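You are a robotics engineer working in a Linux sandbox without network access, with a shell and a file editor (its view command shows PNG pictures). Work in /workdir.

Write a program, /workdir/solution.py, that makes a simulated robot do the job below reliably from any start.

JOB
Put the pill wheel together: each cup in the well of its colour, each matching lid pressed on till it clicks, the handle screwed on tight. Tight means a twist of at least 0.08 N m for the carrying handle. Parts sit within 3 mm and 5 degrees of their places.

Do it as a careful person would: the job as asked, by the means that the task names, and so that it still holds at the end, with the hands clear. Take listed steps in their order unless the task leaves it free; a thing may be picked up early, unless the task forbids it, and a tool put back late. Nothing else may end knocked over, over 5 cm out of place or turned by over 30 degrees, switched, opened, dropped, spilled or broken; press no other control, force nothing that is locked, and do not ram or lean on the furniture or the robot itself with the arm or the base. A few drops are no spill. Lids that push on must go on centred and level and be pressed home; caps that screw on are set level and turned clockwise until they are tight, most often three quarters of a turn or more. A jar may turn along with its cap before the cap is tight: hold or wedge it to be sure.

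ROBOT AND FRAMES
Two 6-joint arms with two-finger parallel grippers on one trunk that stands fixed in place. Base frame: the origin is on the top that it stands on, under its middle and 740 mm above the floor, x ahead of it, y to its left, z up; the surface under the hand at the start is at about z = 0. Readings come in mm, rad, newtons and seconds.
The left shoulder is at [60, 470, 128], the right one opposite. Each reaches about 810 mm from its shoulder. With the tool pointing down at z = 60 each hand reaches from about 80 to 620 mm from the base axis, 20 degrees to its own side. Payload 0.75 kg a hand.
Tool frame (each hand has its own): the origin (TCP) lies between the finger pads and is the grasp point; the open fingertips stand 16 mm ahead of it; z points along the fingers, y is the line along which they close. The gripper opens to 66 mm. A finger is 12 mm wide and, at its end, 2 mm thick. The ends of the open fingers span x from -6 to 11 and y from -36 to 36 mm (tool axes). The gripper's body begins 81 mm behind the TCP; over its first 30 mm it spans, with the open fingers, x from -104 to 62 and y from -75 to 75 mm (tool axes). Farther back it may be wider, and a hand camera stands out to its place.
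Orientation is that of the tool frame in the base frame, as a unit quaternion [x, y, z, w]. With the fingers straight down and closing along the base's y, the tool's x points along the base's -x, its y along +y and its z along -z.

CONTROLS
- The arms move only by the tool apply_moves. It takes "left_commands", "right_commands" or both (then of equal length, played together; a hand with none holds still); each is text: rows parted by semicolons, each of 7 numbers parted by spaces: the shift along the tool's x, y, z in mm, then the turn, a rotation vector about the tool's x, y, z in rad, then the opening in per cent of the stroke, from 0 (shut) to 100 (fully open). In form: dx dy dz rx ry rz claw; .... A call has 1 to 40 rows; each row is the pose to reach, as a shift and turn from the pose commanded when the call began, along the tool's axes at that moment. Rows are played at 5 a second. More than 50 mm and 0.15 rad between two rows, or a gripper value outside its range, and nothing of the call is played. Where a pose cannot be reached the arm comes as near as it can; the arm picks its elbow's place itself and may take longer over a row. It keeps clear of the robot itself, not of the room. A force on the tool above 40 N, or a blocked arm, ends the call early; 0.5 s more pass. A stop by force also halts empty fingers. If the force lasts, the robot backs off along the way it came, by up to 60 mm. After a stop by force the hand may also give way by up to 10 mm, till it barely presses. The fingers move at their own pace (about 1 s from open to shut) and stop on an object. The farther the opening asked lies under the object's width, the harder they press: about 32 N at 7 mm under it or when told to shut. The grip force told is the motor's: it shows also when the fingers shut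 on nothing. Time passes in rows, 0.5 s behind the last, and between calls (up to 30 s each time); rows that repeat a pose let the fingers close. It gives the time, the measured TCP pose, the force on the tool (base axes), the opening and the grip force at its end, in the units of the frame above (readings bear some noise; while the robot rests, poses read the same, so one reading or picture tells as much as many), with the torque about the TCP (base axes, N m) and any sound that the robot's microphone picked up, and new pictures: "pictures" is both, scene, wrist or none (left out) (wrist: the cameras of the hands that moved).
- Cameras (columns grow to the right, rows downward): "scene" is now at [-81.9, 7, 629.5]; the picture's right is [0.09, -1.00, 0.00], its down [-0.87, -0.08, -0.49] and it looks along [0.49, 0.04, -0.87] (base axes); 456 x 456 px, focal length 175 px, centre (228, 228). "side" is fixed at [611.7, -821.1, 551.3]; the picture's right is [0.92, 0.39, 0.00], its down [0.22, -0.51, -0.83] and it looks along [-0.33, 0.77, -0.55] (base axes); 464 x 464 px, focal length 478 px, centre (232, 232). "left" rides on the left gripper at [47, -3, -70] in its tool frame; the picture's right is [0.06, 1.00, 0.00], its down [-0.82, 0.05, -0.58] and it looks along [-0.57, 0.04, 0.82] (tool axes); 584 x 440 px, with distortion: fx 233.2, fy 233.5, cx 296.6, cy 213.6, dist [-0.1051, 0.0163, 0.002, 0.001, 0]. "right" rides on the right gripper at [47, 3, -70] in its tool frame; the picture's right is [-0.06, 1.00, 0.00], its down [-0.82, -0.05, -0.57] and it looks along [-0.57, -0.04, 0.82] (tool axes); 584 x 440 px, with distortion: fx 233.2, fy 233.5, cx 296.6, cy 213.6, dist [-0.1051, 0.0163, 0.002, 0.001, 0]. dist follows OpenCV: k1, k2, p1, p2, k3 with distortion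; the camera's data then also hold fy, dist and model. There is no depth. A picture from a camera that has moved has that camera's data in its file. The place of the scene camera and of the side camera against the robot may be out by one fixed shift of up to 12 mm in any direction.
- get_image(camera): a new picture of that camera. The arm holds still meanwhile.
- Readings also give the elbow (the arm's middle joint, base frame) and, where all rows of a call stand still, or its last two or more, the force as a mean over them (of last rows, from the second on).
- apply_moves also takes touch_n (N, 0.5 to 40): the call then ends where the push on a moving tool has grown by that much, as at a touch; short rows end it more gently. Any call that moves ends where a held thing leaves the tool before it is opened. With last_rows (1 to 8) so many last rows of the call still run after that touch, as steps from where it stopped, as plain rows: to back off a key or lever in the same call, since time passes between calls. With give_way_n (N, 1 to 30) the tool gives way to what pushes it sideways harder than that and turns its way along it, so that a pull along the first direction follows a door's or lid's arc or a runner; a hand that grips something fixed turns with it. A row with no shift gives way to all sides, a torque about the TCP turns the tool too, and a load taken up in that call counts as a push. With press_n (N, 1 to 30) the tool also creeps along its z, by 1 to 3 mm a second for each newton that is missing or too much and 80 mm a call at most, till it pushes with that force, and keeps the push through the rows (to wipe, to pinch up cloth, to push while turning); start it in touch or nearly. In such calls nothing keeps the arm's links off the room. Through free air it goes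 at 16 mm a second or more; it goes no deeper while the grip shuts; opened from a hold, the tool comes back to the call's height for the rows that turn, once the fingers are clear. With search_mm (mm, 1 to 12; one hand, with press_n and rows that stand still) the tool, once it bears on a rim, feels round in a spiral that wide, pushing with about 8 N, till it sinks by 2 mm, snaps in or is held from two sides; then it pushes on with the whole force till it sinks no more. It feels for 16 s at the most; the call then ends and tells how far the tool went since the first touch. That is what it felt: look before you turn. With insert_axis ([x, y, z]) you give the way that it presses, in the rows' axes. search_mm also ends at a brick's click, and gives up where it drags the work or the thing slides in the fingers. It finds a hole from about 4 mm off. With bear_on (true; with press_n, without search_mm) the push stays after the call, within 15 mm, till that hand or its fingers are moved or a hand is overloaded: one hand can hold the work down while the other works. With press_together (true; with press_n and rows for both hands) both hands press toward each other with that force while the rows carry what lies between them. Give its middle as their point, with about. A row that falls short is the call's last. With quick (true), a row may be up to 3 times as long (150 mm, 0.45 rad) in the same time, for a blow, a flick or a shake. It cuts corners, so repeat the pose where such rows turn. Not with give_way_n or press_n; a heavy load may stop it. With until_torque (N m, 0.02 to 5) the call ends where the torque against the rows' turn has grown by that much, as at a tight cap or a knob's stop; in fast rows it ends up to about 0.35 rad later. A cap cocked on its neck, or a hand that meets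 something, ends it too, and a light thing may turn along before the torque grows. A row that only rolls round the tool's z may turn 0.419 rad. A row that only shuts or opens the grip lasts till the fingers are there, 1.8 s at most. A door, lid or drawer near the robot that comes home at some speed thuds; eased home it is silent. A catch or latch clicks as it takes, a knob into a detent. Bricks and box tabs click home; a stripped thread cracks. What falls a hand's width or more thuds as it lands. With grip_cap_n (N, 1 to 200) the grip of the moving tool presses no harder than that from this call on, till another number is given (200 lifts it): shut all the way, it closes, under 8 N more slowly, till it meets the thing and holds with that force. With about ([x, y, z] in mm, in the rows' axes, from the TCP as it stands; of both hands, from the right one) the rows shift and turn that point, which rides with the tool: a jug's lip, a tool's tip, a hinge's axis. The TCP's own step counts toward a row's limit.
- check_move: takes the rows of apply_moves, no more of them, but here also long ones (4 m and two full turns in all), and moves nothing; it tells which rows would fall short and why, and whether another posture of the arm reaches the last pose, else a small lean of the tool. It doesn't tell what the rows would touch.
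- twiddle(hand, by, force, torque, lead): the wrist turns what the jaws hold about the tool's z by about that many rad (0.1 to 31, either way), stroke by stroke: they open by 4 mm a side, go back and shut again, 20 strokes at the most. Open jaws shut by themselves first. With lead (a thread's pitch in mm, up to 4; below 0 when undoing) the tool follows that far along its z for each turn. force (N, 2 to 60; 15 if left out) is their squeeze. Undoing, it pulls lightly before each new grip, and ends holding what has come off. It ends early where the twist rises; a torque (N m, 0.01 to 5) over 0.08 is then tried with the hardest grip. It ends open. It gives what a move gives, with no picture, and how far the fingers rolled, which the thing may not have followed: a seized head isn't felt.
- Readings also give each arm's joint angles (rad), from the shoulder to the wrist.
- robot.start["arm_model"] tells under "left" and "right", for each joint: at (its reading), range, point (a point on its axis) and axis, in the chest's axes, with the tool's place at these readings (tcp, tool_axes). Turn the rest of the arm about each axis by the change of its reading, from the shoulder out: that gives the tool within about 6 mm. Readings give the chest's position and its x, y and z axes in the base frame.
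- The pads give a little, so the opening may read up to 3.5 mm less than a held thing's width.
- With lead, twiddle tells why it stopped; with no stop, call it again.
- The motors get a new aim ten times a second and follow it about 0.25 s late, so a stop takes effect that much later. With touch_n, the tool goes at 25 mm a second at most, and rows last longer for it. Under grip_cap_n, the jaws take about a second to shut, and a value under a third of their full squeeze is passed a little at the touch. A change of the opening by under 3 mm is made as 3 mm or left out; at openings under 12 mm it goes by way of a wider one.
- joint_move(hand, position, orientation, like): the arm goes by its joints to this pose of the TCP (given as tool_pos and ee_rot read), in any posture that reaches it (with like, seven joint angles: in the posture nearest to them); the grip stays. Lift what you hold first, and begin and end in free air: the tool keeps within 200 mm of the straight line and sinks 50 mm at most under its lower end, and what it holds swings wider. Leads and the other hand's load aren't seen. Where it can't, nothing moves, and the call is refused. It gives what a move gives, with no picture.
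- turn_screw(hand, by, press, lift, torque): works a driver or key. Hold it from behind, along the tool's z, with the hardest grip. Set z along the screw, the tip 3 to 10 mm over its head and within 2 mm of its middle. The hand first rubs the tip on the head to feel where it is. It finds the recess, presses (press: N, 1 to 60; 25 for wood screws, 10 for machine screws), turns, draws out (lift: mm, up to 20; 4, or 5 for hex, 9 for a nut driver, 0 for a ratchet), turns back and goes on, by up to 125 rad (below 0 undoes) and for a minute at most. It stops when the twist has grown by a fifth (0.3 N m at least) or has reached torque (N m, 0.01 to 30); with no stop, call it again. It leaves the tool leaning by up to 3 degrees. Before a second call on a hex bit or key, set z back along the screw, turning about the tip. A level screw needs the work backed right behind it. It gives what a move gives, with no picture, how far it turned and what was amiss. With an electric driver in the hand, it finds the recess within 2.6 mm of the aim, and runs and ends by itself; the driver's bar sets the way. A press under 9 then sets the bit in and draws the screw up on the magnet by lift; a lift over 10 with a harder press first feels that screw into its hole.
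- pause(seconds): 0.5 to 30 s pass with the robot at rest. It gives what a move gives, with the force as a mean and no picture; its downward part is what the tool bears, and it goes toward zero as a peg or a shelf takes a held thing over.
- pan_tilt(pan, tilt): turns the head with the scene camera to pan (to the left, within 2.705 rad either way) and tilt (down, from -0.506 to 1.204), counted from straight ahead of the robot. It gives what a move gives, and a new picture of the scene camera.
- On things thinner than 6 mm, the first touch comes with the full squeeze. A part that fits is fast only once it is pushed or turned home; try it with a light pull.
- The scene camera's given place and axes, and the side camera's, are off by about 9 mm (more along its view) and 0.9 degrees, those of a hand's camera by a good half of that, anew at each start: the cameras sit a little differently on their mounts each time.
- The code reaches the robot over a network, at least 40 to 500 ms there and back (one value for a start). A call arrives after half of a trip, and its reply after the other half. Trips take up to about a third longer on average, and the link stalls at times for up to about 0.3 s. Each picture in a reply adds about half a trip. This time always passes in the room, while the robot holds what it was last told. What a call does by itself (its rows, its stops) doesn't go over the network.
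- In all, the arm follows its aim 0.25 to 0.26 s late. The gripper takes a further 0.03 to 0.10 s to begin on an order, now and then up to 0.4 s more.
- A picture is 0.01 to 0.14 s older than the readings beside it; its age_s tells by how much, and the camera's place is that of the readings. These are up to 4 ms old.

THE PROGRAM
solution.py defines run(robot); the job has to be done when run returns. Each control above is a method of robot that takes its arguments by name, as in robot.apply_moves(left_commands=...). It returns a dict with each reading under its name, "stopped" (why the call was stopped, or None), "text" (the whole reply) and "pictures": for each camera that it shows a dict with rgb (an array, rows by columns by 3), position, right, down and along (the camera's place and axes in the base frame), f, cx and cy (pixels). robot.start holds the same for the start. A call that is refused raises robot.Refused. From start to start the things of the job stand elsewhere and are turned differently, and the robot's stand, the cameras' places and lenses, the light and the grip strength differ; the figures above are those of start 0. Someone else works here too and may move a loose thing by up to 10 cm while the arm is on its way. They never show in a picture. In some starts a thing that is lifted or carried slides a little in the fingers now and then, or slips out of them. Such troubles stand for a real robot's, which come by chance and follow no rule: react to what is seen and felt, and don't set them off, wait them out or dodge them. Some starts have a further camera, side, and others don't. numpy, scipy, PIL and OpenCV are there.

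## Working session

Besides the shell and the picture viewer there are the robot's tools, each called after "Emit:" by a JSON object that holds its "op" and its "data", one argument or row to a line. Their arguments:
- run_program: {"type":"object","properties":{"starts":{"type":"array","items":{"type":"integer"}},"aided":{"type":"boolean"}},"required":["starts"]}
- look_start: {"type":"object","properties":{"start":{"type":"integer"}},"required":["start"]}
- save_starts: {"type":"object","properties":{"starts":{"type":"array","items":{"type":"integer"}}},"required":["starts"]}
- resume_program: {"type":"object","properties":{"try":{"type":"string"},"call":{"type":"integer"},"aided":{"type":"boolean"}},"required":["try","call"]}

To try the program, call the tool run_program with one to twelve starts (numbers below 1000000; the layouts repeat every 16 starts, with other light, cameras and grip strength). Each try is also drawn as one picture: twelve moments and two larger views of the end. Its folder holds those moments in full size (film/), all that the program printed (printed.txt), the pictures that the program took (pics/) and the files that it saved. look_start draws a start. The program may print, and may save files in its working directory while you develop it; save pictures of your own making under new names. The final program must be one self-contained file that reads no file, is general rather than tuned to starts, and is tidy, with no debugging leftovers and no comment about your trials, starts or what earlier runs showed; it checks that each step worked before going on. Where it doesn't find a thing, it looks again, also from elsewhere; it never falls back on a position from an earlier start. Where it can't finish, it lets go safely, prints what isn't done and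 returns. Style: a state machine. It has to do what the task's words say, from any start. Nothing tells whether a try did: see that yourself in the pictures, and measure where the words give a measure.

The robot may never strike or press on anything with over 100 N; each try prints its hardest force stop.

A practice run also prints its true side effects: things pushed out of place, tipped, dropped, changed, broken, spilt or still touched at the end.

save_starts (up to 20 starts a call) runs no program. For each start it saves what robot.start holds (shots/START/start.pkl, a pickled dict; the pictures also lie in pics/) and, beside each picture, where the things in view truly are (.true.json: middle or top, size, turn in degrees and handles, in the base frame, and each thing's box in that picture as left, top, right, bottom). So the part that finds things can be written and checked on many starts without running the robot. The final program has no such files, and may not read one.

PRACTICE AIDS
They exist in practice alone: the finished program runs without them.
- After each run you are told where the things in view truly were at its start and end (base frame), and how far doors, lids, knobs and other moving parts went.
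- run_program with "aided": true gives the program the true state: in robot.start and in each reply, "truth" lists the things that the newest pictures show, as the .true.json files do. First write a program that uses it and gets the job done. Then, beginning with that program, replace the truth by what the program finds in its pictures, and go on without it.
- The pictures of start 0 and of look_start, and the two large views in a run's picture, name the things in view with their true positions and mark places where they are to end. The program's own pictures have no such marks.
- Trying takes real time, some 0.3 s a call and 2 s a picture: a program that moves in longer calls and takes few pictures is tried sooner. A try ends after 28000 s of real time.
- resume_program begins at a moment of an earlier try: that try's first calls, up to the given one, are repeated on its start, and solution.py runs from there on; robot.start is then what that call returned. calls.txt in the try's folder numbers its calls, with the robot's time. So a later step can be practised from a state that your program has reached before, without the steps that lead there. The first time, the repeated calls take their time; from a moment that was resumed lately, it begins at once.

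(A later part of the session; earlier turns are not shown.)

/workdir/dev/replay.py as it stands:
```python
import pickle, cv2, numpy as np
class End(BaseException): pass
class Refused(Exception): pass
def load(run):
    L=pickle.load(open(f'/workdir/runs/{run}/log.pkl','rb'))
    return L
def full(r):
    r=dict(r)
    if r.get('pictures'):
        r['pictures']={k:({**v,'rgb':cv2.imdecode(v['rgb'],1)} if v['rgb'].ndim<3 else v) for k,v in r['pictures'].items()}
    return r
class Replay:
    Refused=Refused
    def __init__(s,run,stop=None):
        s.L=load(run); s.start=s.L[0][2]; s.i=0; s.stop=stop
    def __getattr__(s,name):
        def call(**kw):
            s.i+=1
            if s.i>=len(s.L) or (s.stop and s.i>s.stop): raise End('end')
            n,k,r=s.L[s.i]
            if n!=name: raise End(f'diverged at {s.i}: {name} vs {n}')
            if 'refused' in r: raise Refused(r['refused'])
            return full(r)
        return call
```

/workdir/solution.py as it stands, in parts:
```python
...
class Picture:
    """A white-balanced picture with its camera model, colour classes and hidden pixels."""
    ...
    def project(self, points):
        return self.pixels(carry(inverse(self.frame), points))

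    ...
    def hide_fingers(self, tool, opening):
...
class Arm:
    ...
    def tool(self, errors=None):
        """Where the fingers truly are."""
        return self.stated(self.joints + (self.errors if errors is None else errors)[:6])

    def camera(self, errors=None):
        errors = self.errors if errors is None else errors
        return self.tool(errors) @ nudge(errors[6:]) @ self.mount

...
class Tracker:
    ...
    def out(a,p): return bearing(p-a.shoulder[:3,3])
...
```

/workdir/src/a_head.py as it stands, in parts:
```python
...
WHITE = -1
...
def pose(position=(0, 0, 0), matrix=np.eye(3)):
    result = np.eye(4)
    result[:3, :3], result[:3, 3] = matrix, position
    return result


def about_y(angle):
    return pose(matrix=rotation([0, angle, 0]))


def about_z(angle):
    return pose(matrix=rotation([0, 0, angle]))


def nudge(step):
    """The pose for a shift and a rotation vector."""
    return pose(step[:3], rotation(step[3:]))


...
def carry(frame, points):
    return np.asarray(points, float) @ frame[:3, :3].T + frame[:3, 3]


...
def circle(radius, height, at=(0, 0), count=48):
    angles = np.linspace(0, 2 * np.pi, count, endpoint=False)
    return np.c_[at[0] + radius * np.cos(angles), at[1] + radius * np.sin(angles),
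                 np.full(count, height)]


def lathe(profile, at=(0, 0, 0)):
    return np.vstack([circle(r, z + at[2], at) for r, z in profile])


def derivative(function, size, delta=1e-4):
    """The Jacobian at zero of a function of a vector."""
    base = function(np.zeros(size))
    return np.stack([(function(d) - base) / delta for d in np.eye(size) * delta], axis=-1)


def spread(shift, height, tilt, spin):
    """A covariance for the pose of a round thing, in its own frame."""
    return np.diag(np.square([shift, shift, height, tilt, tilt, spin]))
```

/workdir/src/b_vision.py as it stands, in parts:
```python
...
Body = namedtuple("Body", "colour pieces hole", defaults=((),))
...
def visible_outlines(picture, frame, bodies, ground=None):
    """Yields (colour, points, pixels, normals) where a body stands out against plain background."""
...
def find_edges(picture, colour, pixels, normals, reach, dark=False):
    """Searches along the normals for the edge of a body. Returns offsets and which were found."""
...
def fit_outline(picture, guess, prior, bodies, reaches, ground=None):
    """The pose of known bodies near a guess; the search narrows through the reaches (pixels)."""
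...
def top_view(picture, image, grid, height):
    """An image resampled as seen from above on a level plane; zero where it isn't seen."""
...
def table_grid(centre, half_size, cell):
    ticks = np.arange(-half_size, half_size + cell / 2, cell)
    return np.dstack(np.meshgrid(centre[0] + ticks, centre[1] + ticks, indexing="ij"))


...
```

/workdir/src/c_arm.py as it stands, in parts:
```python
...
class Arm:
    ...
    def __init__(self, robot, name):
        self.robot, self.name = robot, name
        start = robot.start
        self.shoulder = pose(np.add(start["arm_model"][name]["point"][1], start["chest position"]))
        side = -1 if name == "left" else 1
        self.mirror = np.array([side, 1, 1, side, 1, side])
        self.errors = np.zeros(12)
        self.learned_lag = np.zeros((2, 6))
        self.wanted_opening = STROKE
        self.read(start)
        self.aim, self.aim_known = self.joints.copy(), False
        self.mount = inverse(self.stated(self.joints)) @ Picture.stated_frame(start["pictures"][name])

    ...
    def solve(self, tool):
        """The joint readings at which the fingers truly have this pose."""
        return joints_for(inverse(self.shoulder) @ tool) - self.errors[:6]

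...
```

View /workdir/dev/a.png

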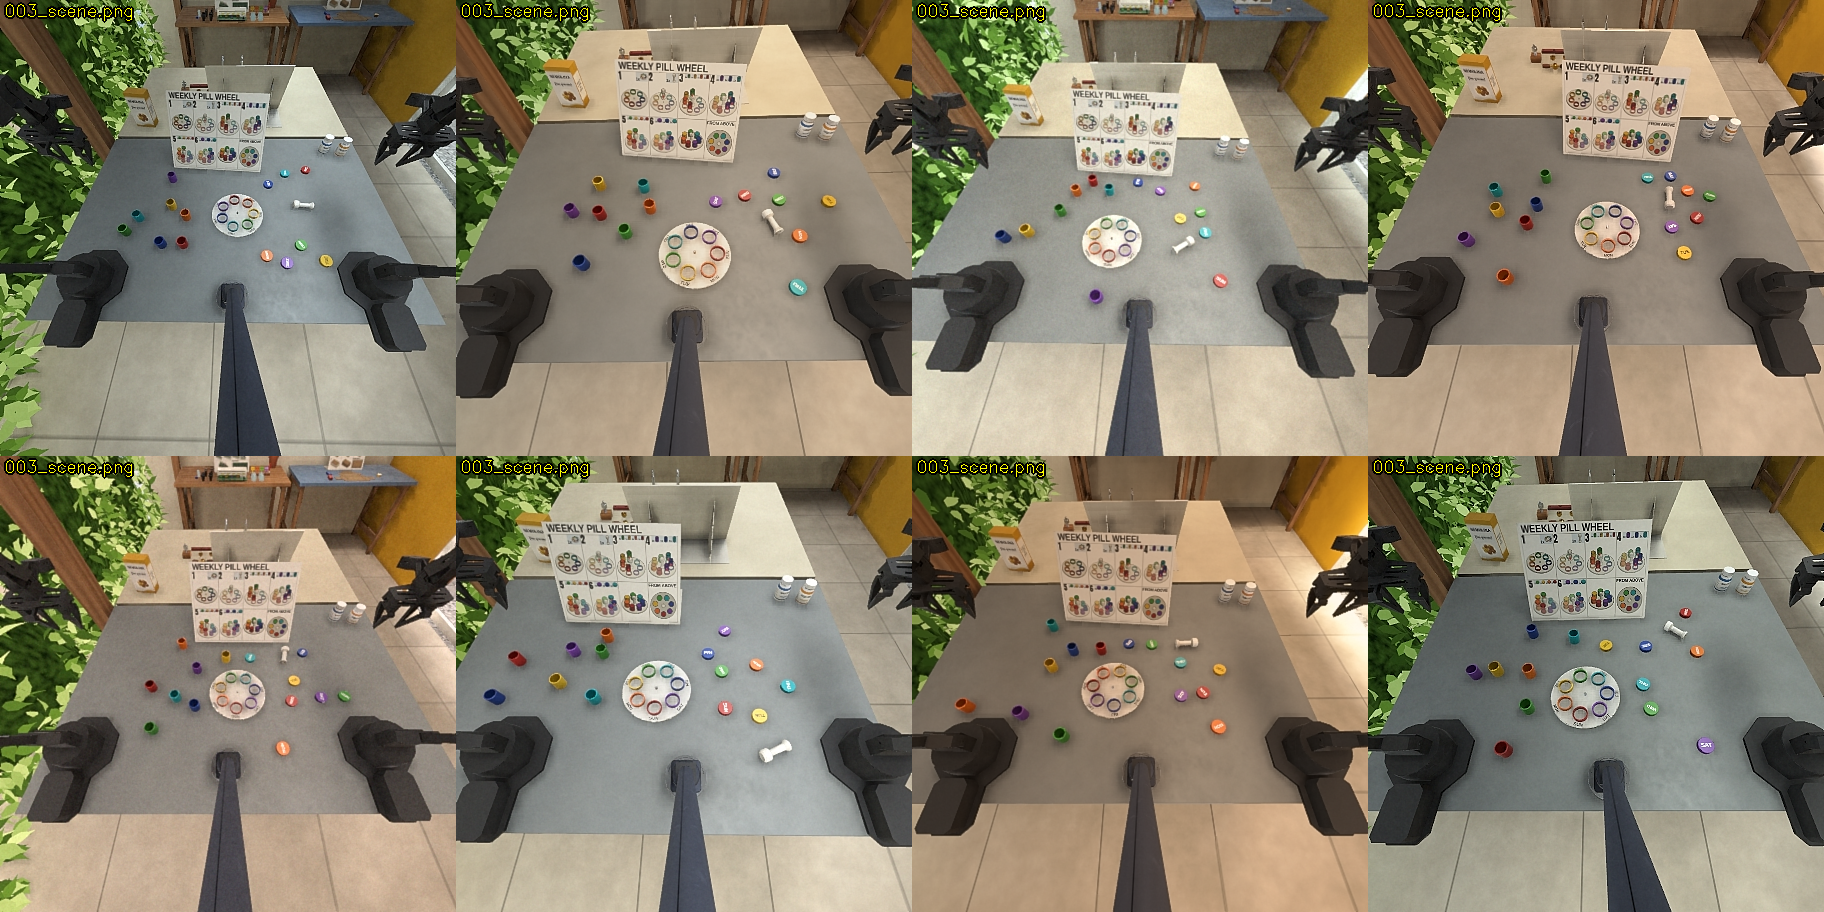

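```bash
cd /workdir && cat > dev/data.py <<'E'
"""collects calibrated pictures from logged runs"""
import sys,io,contextlib,pickle,glob,os; sys.path.insert(0,'/workdir/dev')
from replay import *
def collect(run_):
    src=open(f'/workdir/runs/{run_}/solution.py').read().split('# ---- development only')[0]
    G={}; exec(src,G); out=[]
    Arm=G['Arm']; _read=Arm.read
    def read(self,reply):
        _read(self,reply)
        P=reply.get('pictures') or {}
        if self.name in P and hasattr(self,'mount'):
            out.append(dict(call=self.robot.i,cam=self.name,data=P[self.name],frame=self.camera(),tool=self.tool(),opening=self.opening,truth=reply.get('truth')))
    Arm.read=read
    R=Replay(run_)
    try:
        with contextlib.redirect_stdout(io.StringIO()): G['run'](R)
    except BaseException as e: pass
    for i,(n,k,r) in enumerate(R.L):
        if i and 'scene' in (r.get('pictures') or {}):
            out.append(dict(call=i,cam='scene',data=full(r)['pictures']['scene'],frame=None,truth=r.get('truth')))
    return out
if __name__=='__main__':
    for r in sys.argv[1:]:
        r=os.path.basename(r); o=collect(r); pickle.dump(o,open(f'/workdir/runs/{r}/pics.pkl','wb')); print(r,len(o),end='; ')
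E
python3 dev/data.py runs/014_* runs/015_* runs/009_start0 runs/011_start0
cat > dev/lib.py <<'E'
import pickle,glob,sys,numpy as np,cv2
for f in ('a_head','b_vision','c_arm'): exec(open(f'/workdir/src/{f}.py').read())
np.set_printoptions(precision=1,suppress=True,linewidth=200)
def pics(run): return pickle.load(open(f'/workdir/runs/{run}/pics.pkl','rb'))
def P(d):
    p=Picture(d['data'],d['frame'])
    if d['frame'] is not None: p.hide_fingers(d['tool'],d['opening'])
    return p
def thing(d,name): return [t for t in d['truth'] if t['name']==name]
SURVEYS=[f'014_start{s}' for s in range(8)]+[f'015_start{s}' for s in range(8,16)]
def tile(ims,cols,out):
    h=max(i.shape[0] for i in ims); w=max(i.shape[1] for i in ims); rows=-(-len(ims)//cols)
    M=np.zeros((rows*h,cols*w,3),np.uint8)
    for k,i in enumerate(ims): M[k//cols*h:k//cols*h+i.shape[0],k%cols*w:k%cols*w+i.shape[1]]=i
    cv2.imwrite(out,M[...,::-1])
def crop(img,c,half,z):
    return cv2.warpAffine(img,np.float32([[z,0,z*(half-c[0])],[0,z,z*(half-c[1])]]),(int(2*half*z),)*2,flags=cv2.INTER_CUBIC)
E
python3 - <<'E'
exec(open('dev/lib.py').read())
ims=[]
for r in SURVEYS:
    D=[d for d in pics(r) if d['cam']=='right']
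    d=D[4]; p=P(d); c=p.project(np.array(thing(d,'carrying handle')[0]['centre']))
    ims.append(crop(d['data']['rgb'],c,80,2.6))
tile(ims,4,'dev/a.png')
E
```

```text
014_start0 10; 014_start1 10; 014_start2 10; 014_start3 10; 014_start4 10; 014_start5 10; 014_start6 10; 014_start7 10; 015_start10 10; 015_start11 10; 015_start12 10; 015_start13 10; 015_start14 10; 015_start15 10; 015_start8 10; 015_start9 10; 009_start0 17; 011_start0 42; 
```

View /workdir/dev/a.png

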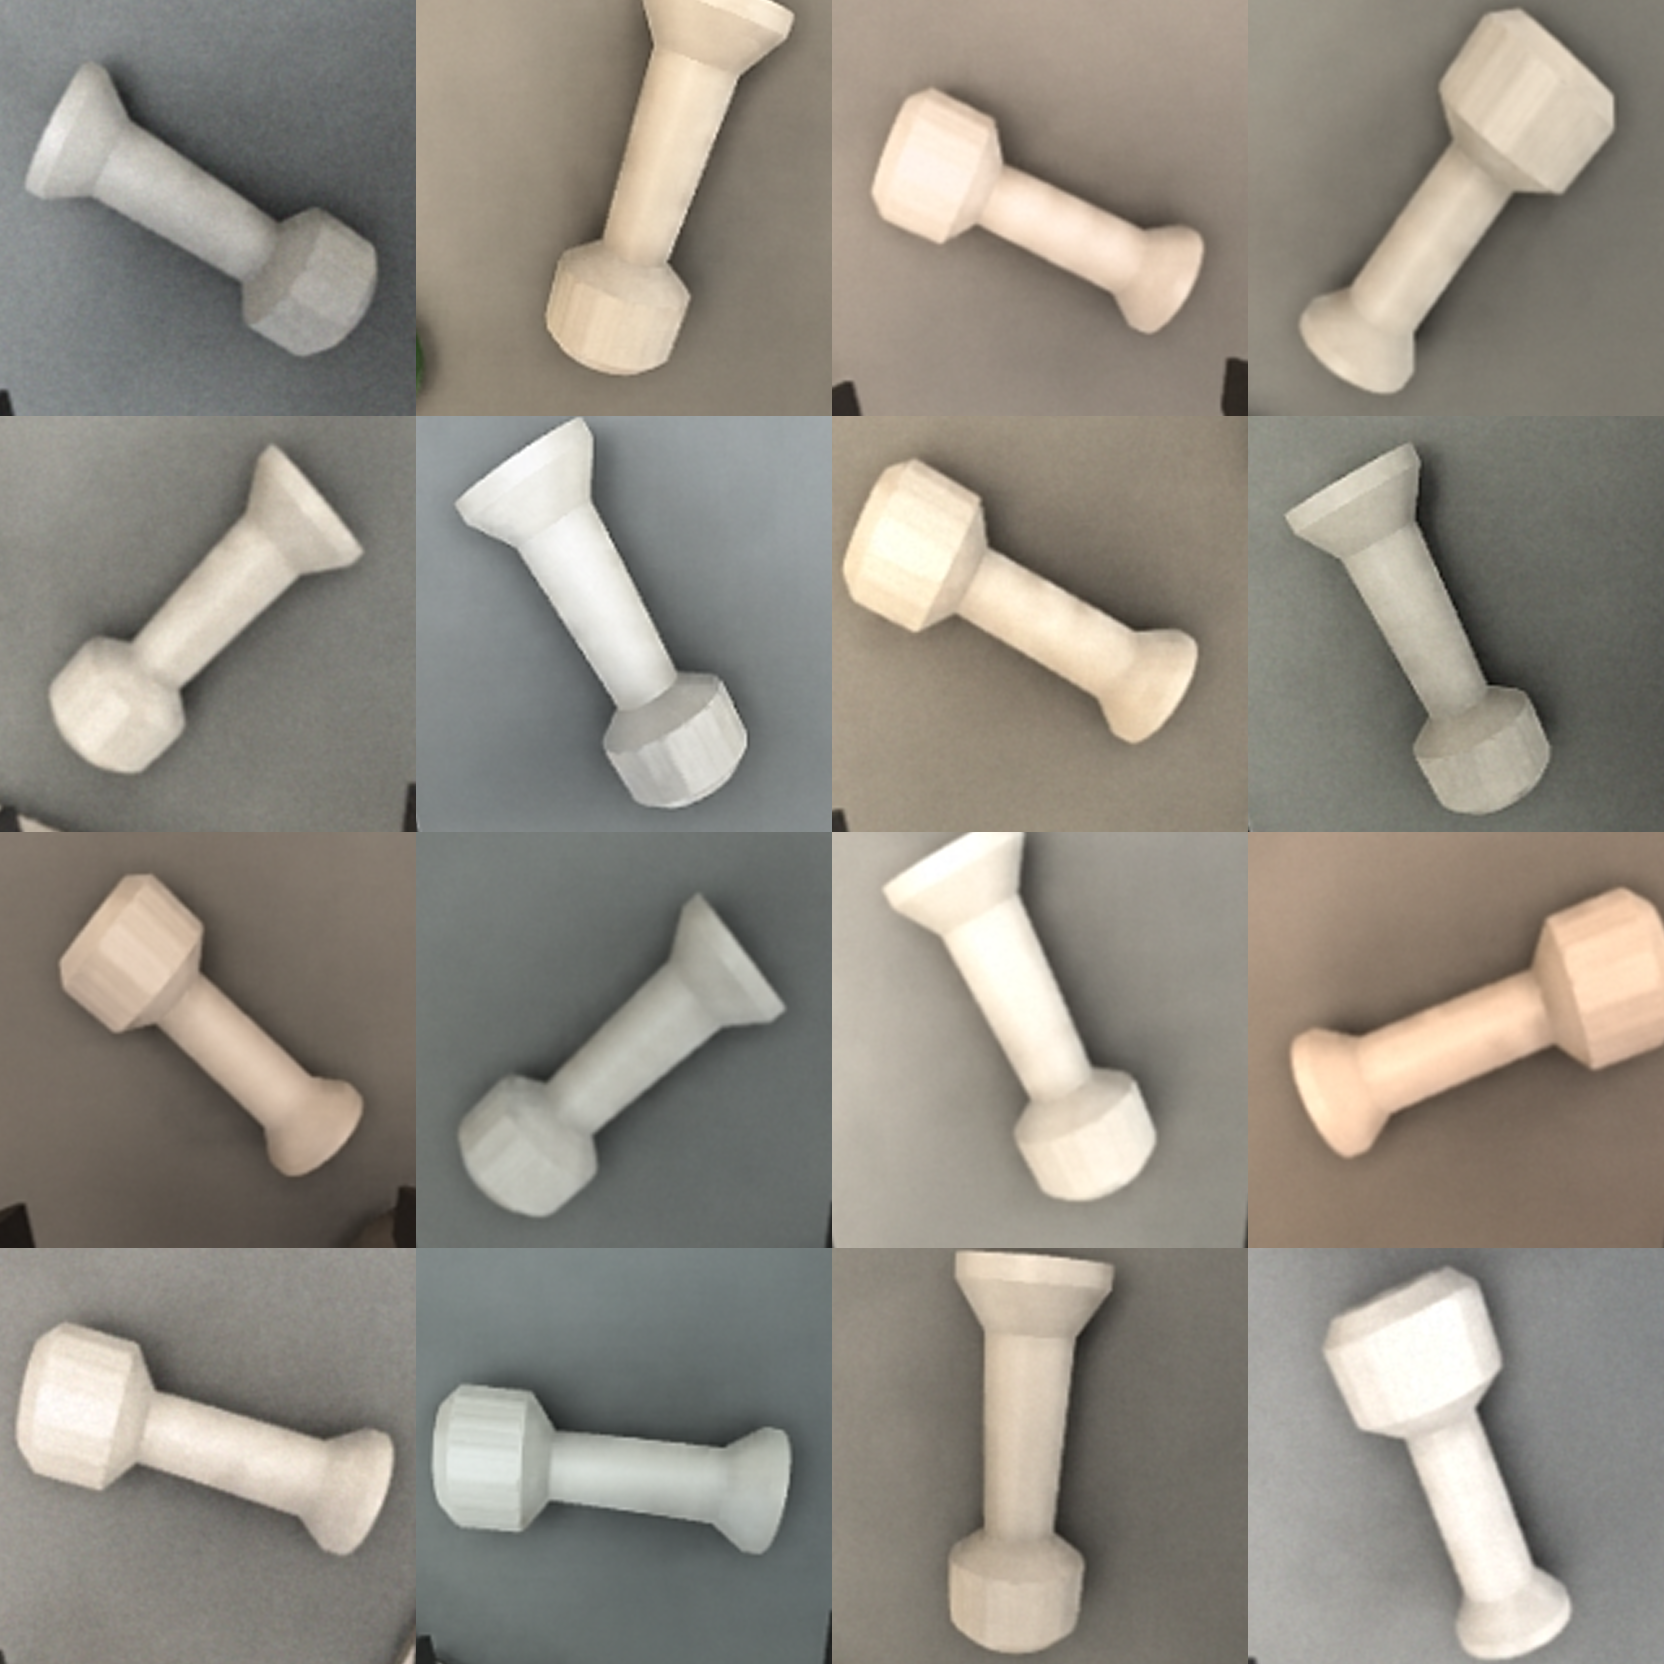

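```bash
cd /workdir && cat > dev/h1.py <<'E'
exec(open('dev/lib.py').read())
from scipy.optimize import least_squares
def pieces(v):
    rf,z1,rs,z2,z3,z4,rk,z5,rt=v
    return [lathe(((rf,0),(rf,z1),(rs,z2))),lathe(((rs,z2),(rs,z3))),lathe(((rs,z3),(rk,z4),(rk,z5),(rt,80)))]
v=np.array([13,4,8,14,55,61,15.6,76,12.])
views=[]
for r in SURVEYS:
    D=[d for d in pics(r) if d['cam']=='right']
    for d in D[3:6]:
        p=P(d); t=thing(d,'carrying handle')[0]; c=np.array(t['centre'],float); best=None
        for s in (0,np.pi):
            g=pose(c)@about_z(np.radians(t['yaw'])+s)@about_y(np.pi/2)@pose([0,0,-40])
            f=fit_outline(p,g,spread(6,6,0.1,1e-4),[Body(WHITE,pieces(v))],(16,10,6,3,2))
            if best is None or f.support>best.support: best=f
        views.append([p,best.frame,best.support,c])
print(np.array([w[2] for w in views])*100)
views=[w for w in views if w[2]>0.45]
for it in range(4):
    data=[]
    for w in views:
        f=fit_outline(w[0],w[1],spread(6,6,0.1,1e-4),[Body(WHITE,pieces(v))],(3,2)); w[1]=f.frame; w[2]=f.support
        E=[]
        for col,pts,pix,nrm in visible_outlines(w[0],w[1],[Body(WHITE,pieces(v))]):
            off,ok=find_edges(w[0],col,pix,nrm,3); E.append(np.c_[pts,pix+nrm*off[:,None],nrm][ok])
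        data.append(np.vstack(E))
    def morph(pts,u):
        zs=lambda v:[0,v[1],v[3],v[4],v[5],v[7],80]; rs=lambda v:[v[0],v[0],v[2],v[2],v[6],v[6],v[8]]
        z=np.interp(pts[:,2],zs(v),zs(u)); k=np.interp(pts[:,2],zs(v),rs(u))/np.interp(pts[:,2],zs(v),rs(v))
        return np.c_[pts[:,:2]*k[:,None],z]
    H=np.zeros((9,9)); b=np.zeros(9)
    for w,E in zip(views,data):
        res=lambda x:np.sum((w[0].project(carry(w[1]@nudge(np.r_[x[9:],0]),morph(E[:,:3],v+x[:9])))-E[:,3:5])*E[:,5:],1)
        J=derivative(res,14); e=res(np.zeros(14)); wt=1/(1+(e/1.0)**2); A=J.T@(J*wt[:,None]); g=J.T@(wt*e)
        S=A[:9,9:]@np.linalg.inv(A[9:,9:]); H+=A[:9,:9]-S@A[9:,:9]; b+=g[:9]-S@g[9:]
    v=v-np.linalg.solve(H+np.eye(9),b); print(np.round(v,2).tolist(),np.mean([w[2] for w in views]))
print(np.array([w[2] for w in views])*100)
print('z mid',np.array([carry(w[1],[0,0,40])[2] for w in views])); print('tilt',np.array([np.degrees(w[1][2,2]) for w in views]))
ims=[]
for r in SURVEYS[:8]:
    d=[d for d in pics(r) if d['cam']=='scene'][0]; p=P(d); g=table_grid((350,0),750,3.3)[::-1,::-1][60:380]
    ims.append(np.dstack([top_view(p,p.rgb[...,k],g,0) for k in range(3)]).clip(0,255).astype(np.uint8))
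    for x in (0,500,600,700,800): cv2.line(ims[-1],(0,int((1100-x)/3.3-60)),(30,int((1100-x)/3.3-60)),(255,0,0))
tile(ims,4,'dev/a.png')
E
python3 dev/h1.py
```

```text
[83.1 83.5 60.3 93.2 85.7 70.4 88.2 75.8 77.4 84.2 73.5 68.3 95.7 79.8 69.4 63.9 82.8 80.7 80.6 73.4 80.  84.7 74.3 76.2 82.4 79.4 79.1 94.2 63.5 65.4 66.2 81.6 76.5 84.2 72.4 87.1 81.3 74.5 79.1
 78.3 74.5 78.  93.1 70.4 77.1 85.1 73.5 69.3]
[13.9, 3.89, 8.32, 14.43, 54.13, 60.55, 16.17, 75.57, 11.8] 0.7829701866869158
[14.41, 4.23, 8.43, 14.6, 54.17, 60.62, 16.29, 75.72, 12.08] 0.9208005165050849
[14.67, 4.3, 8.48, 14.47, 54.2, 60.56, 16.32, 75.73, 12.18] 0.969721658490594
[14.87, 4.17, 8.53, 14.28, 54.19, 60.43, 16.34, 75.7, 12.19] 0.9824141828688161
[100.   97.3  94.6  98.7  98.4  97.7  98.6  99.   99.1  98.7  99.2  95.8  98.6 100.   97.6  94.7  99.2  98.6  98.6  99.1  99.2  91.5  99.1  99.3 100.  100.  100.  100.   98.1  97.7  97.3  99.1  98.5
 100.   98.3  97.8 100.   98.2  95.5 100.   99.1  98.4  94.7  98.3 100.   96.   98.2  97.8]
z mid [14.7 17.5 15.8 15.9 16.8 16.9 15.5 15.5 15.8 15.4 14.6 14.5 16.1 17.2 15.5 17.1 17.8 17.5 13.3 12.7 12.7 12.  13.  12.3 15.3 15.2 15.  16.8 16.4 16.8 14.6 17.5 16.4 17.1 16.5 17.4 15.4 15.3 15.2
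 16.2 16.2 15.7 15.3 16.7 16.2 15.7 15.6 16.4]
tilt [ 2.  -1.6  1.5  0.4 -0.4 -0.9  0.7 -0.1  0.6  0.6  0.3 -0.  -0.1 -1.7 -0.1  0.4 -0.6 -0.4  0.2  0.6  0.5 -0.5 -1.5 -0.4  0.6  0.6  0.7 -0.6 -0.1 -0.7  0.1 -2.3 -0.4  0.2  0.2 -1.3  0.4 -0.1  0.4
 -0.3 -1.2  0.6  0.  -1.4 -0.8  0.2 -0.4  0.5]
```

View /workdir/dev/a.png

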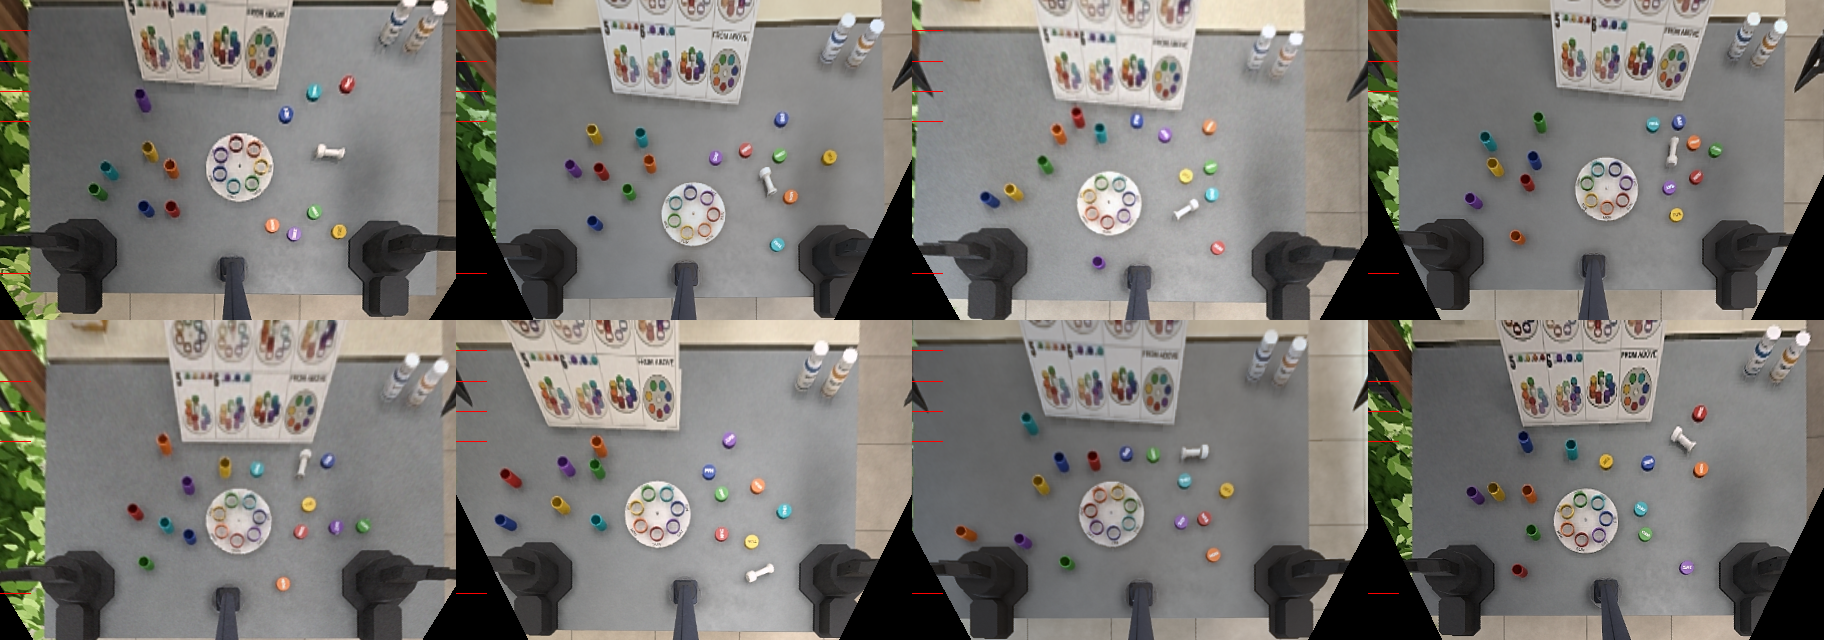

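```bash
cd /workdir && python3 - <<'E'
exec(open('dev/lib.py').read())
sys.path.insert(0,'dev'); from replay import *
L=load('015_start15'); print(L[0][2]['arm_model']['right']['range'],L[0][2]['arm_model']['left']['range']); print(L[-1][2]['text'][:900]); print(L[-2][2]['right_joint angles'])
PR=((15,0),(15,4),(8.5,14),(8.5,54),(16.2,60),(16.2,76),(12.2,80))
B=[Body(WHITE,[lathe(PR[:3]),lathe(PR[2:4]),lathe(PR[3:])])]
ims=[]
for d in pics('011_start0'):
    if d['cam']!='right' or d['call']<18 or d['call']>36: continue
    T=thing(d,'carrying handle')
    if not T: continue
    t=T[0]; p=P(d); im=d['data']['rgb'].copy()
    if t['tilt']>20: continue
    g=pose(np.array(t['centre'])+[3,1.5,-40])
    f=fit_outline(p,g,spread(5,4,0.03,1e-4),B,(14,8,4,2,2))
    print(d['call'],t['centre'],t['tilt'],'%.2f %d'%(f.support,f.count),carry(f.frame,[0,0,40])-t['centre'],np.degrees(f.frame[:2,2]),np.sqrt(np.diag(f.covariance))[:3])
    z=2; c=p.project(carry(f.frame,[0,0,60])); im=crop(im,c,90,z)
    for col,pts,pix,nrm in visible_outlines(p,f.frame,B):
        off,ok=find_edges(p,col,pix,nrm,2)
        for q,o in zip(pix,ok): cv2.circle(im,tuple(((q-c+90)*z).round().astype(int)),1,(0,255,0) if o else (255,0,0),-1)
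    cv2.putText(im,str(d['call']),(5,20),0,0.7,(255,255,0),2); ims.append(im)
tile(ims,5,'dev/a.png')
E
```

```text
[[-3.05433, 3.05433], [-1.81514, 1.22173], [0.0, 0.0], [0.03491, 3.10669], [-3.05433, 3.05433], [-1.8326, 2.19911], [-3.05433, 3.05433]] [[-3.05433, 3.05433], [-1.81514, 1.22173], [0.0, 0.0], [0.03491, 3.10669], [-3.05433, 3.05433], [-1.8326, 2.19911], [-3.05433, 3.05433]]
t: 58.3
left_tool_pos: [354.7, 469.9, 257.5]
left_ee_rot: [-0.002, 0.997, 0.0, 0.072]
left_contact_force: [3.6, 0.1, 1.0]
left_torque: [0.0, -0.07, -0.01]
left_gripper_width: 66.0
left_gripper_force: 0.1
left_joint angles: [0.002, -0.305, 0.0, 1.798, -0.002, 1.503, 0.003]
left_elbow: [27.1, 469.9, 431.8]
right_tool_pos: [214.7, -429.7, 73.2]
right_ee_rot: [-0.527, 0.849, 0.033, 0.029]
right_contact_force: [-1.4, -0.3, 2.0]
right_torque: [-0.07, 0.13, -0.02]
right_gripper_width: 66.0
right_gripper_force: 0.0
right_joint angles: [0.15, -0.569, 0.0, 2.628, 0.098, 1.058, -1.011]
right_elbow: [-50.2, -486.9, 413.1]
right hand out of reach, approached as far as the arm can: row 12 (row 12: the arm would meet the robot's body; short by 2.0 mm and 0.052 rad)
right joints allow a turn about the tool's z of: [1.92, 0.0]
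chest position: [-0.0, 0.1, 128.0]
chest axes: [[1.0, 0.0, 0.0], [0.0, 1.0, 0.
[0.194, -0.634, 0.0, 2.574, 0.0, 1.131, 0.028]
21 [467.0, -259.0, 40.0] 1 0.31 42 [1.4 6.1 0.8] [-2.  -0.5] [0.2 0.3 0.2]
22 [466.0, -258.0, 40.0] 0 0.25 38 [2.8 6.6 0.9] [-1.4  1.8] [0.2 0.4 0.2]
23 [466.0, -258.0, 40.0] 0 0.40 41 [4.2 2.8 0.8] [-0.3 -0.3] [0.2 0.7 0.5]
25 [466.0, -258.0, 40.0] 0 0.98 61 [ 4.   2.6 -0.1] [-0.  -0.1] [0.3 0.3 0.7]
26 [466.0, -258.0, 40.0] 0 1.00 74 [ 3.9  2.7 -0.3] [-0.2 -0.1] [0.3 0.2 0.5]
27 [466.0, -258.0, 40.0] 0 0.81 76 [3.7 2.4 0.1] [-0.1 -0. ] [0.2 0.2 0.3]
28 [466.0, -257.0, 40.0] 0 0.76 50 [3.5 2.3 0.6] [-0.4  0. ] [0.2 0.2 0.4]
29 [468.0, -260.0, 112.0] 1 0.67 44 [3.1 3.  0.1] [-0.4  0.3] [0.2 0.2 0.6]
31 [302.0, -34.0, 88.0] 0 0.38 26 [4.5 2.5 1.2] [ 0.9 -0.6] [0.6 0.2 0.6]
32 [323.0, -23.0, 76.0] 0 0.32 22 [4.5 2.8 2.2] [ 1.5 -0.3] [0.4 0.3 0.6]
33 [324.0, -23.0, 68.0] 1 0.30 20 [5.4 2.5 3.2] [ 2.  -0.1] [0.4 0.2 1. ]
34 [324.0, -22.0, 66.0] 0 0.43 30 [3.9 0.3 0.4] [ 1.2 -2.6] [0.4 0.2 0.9]
35 [324.0, -22.0, 60.0] 0 0.42 29 [3.3 3.  3.4] [-1.4 -0.1] [0.4 0.2 1.2]
36 [324.0, -22.0, 59.0] 0 0.38 26 [4.4 2.5 4.6] [-1.2  0. ] [0.4 0.2 1.3]
```

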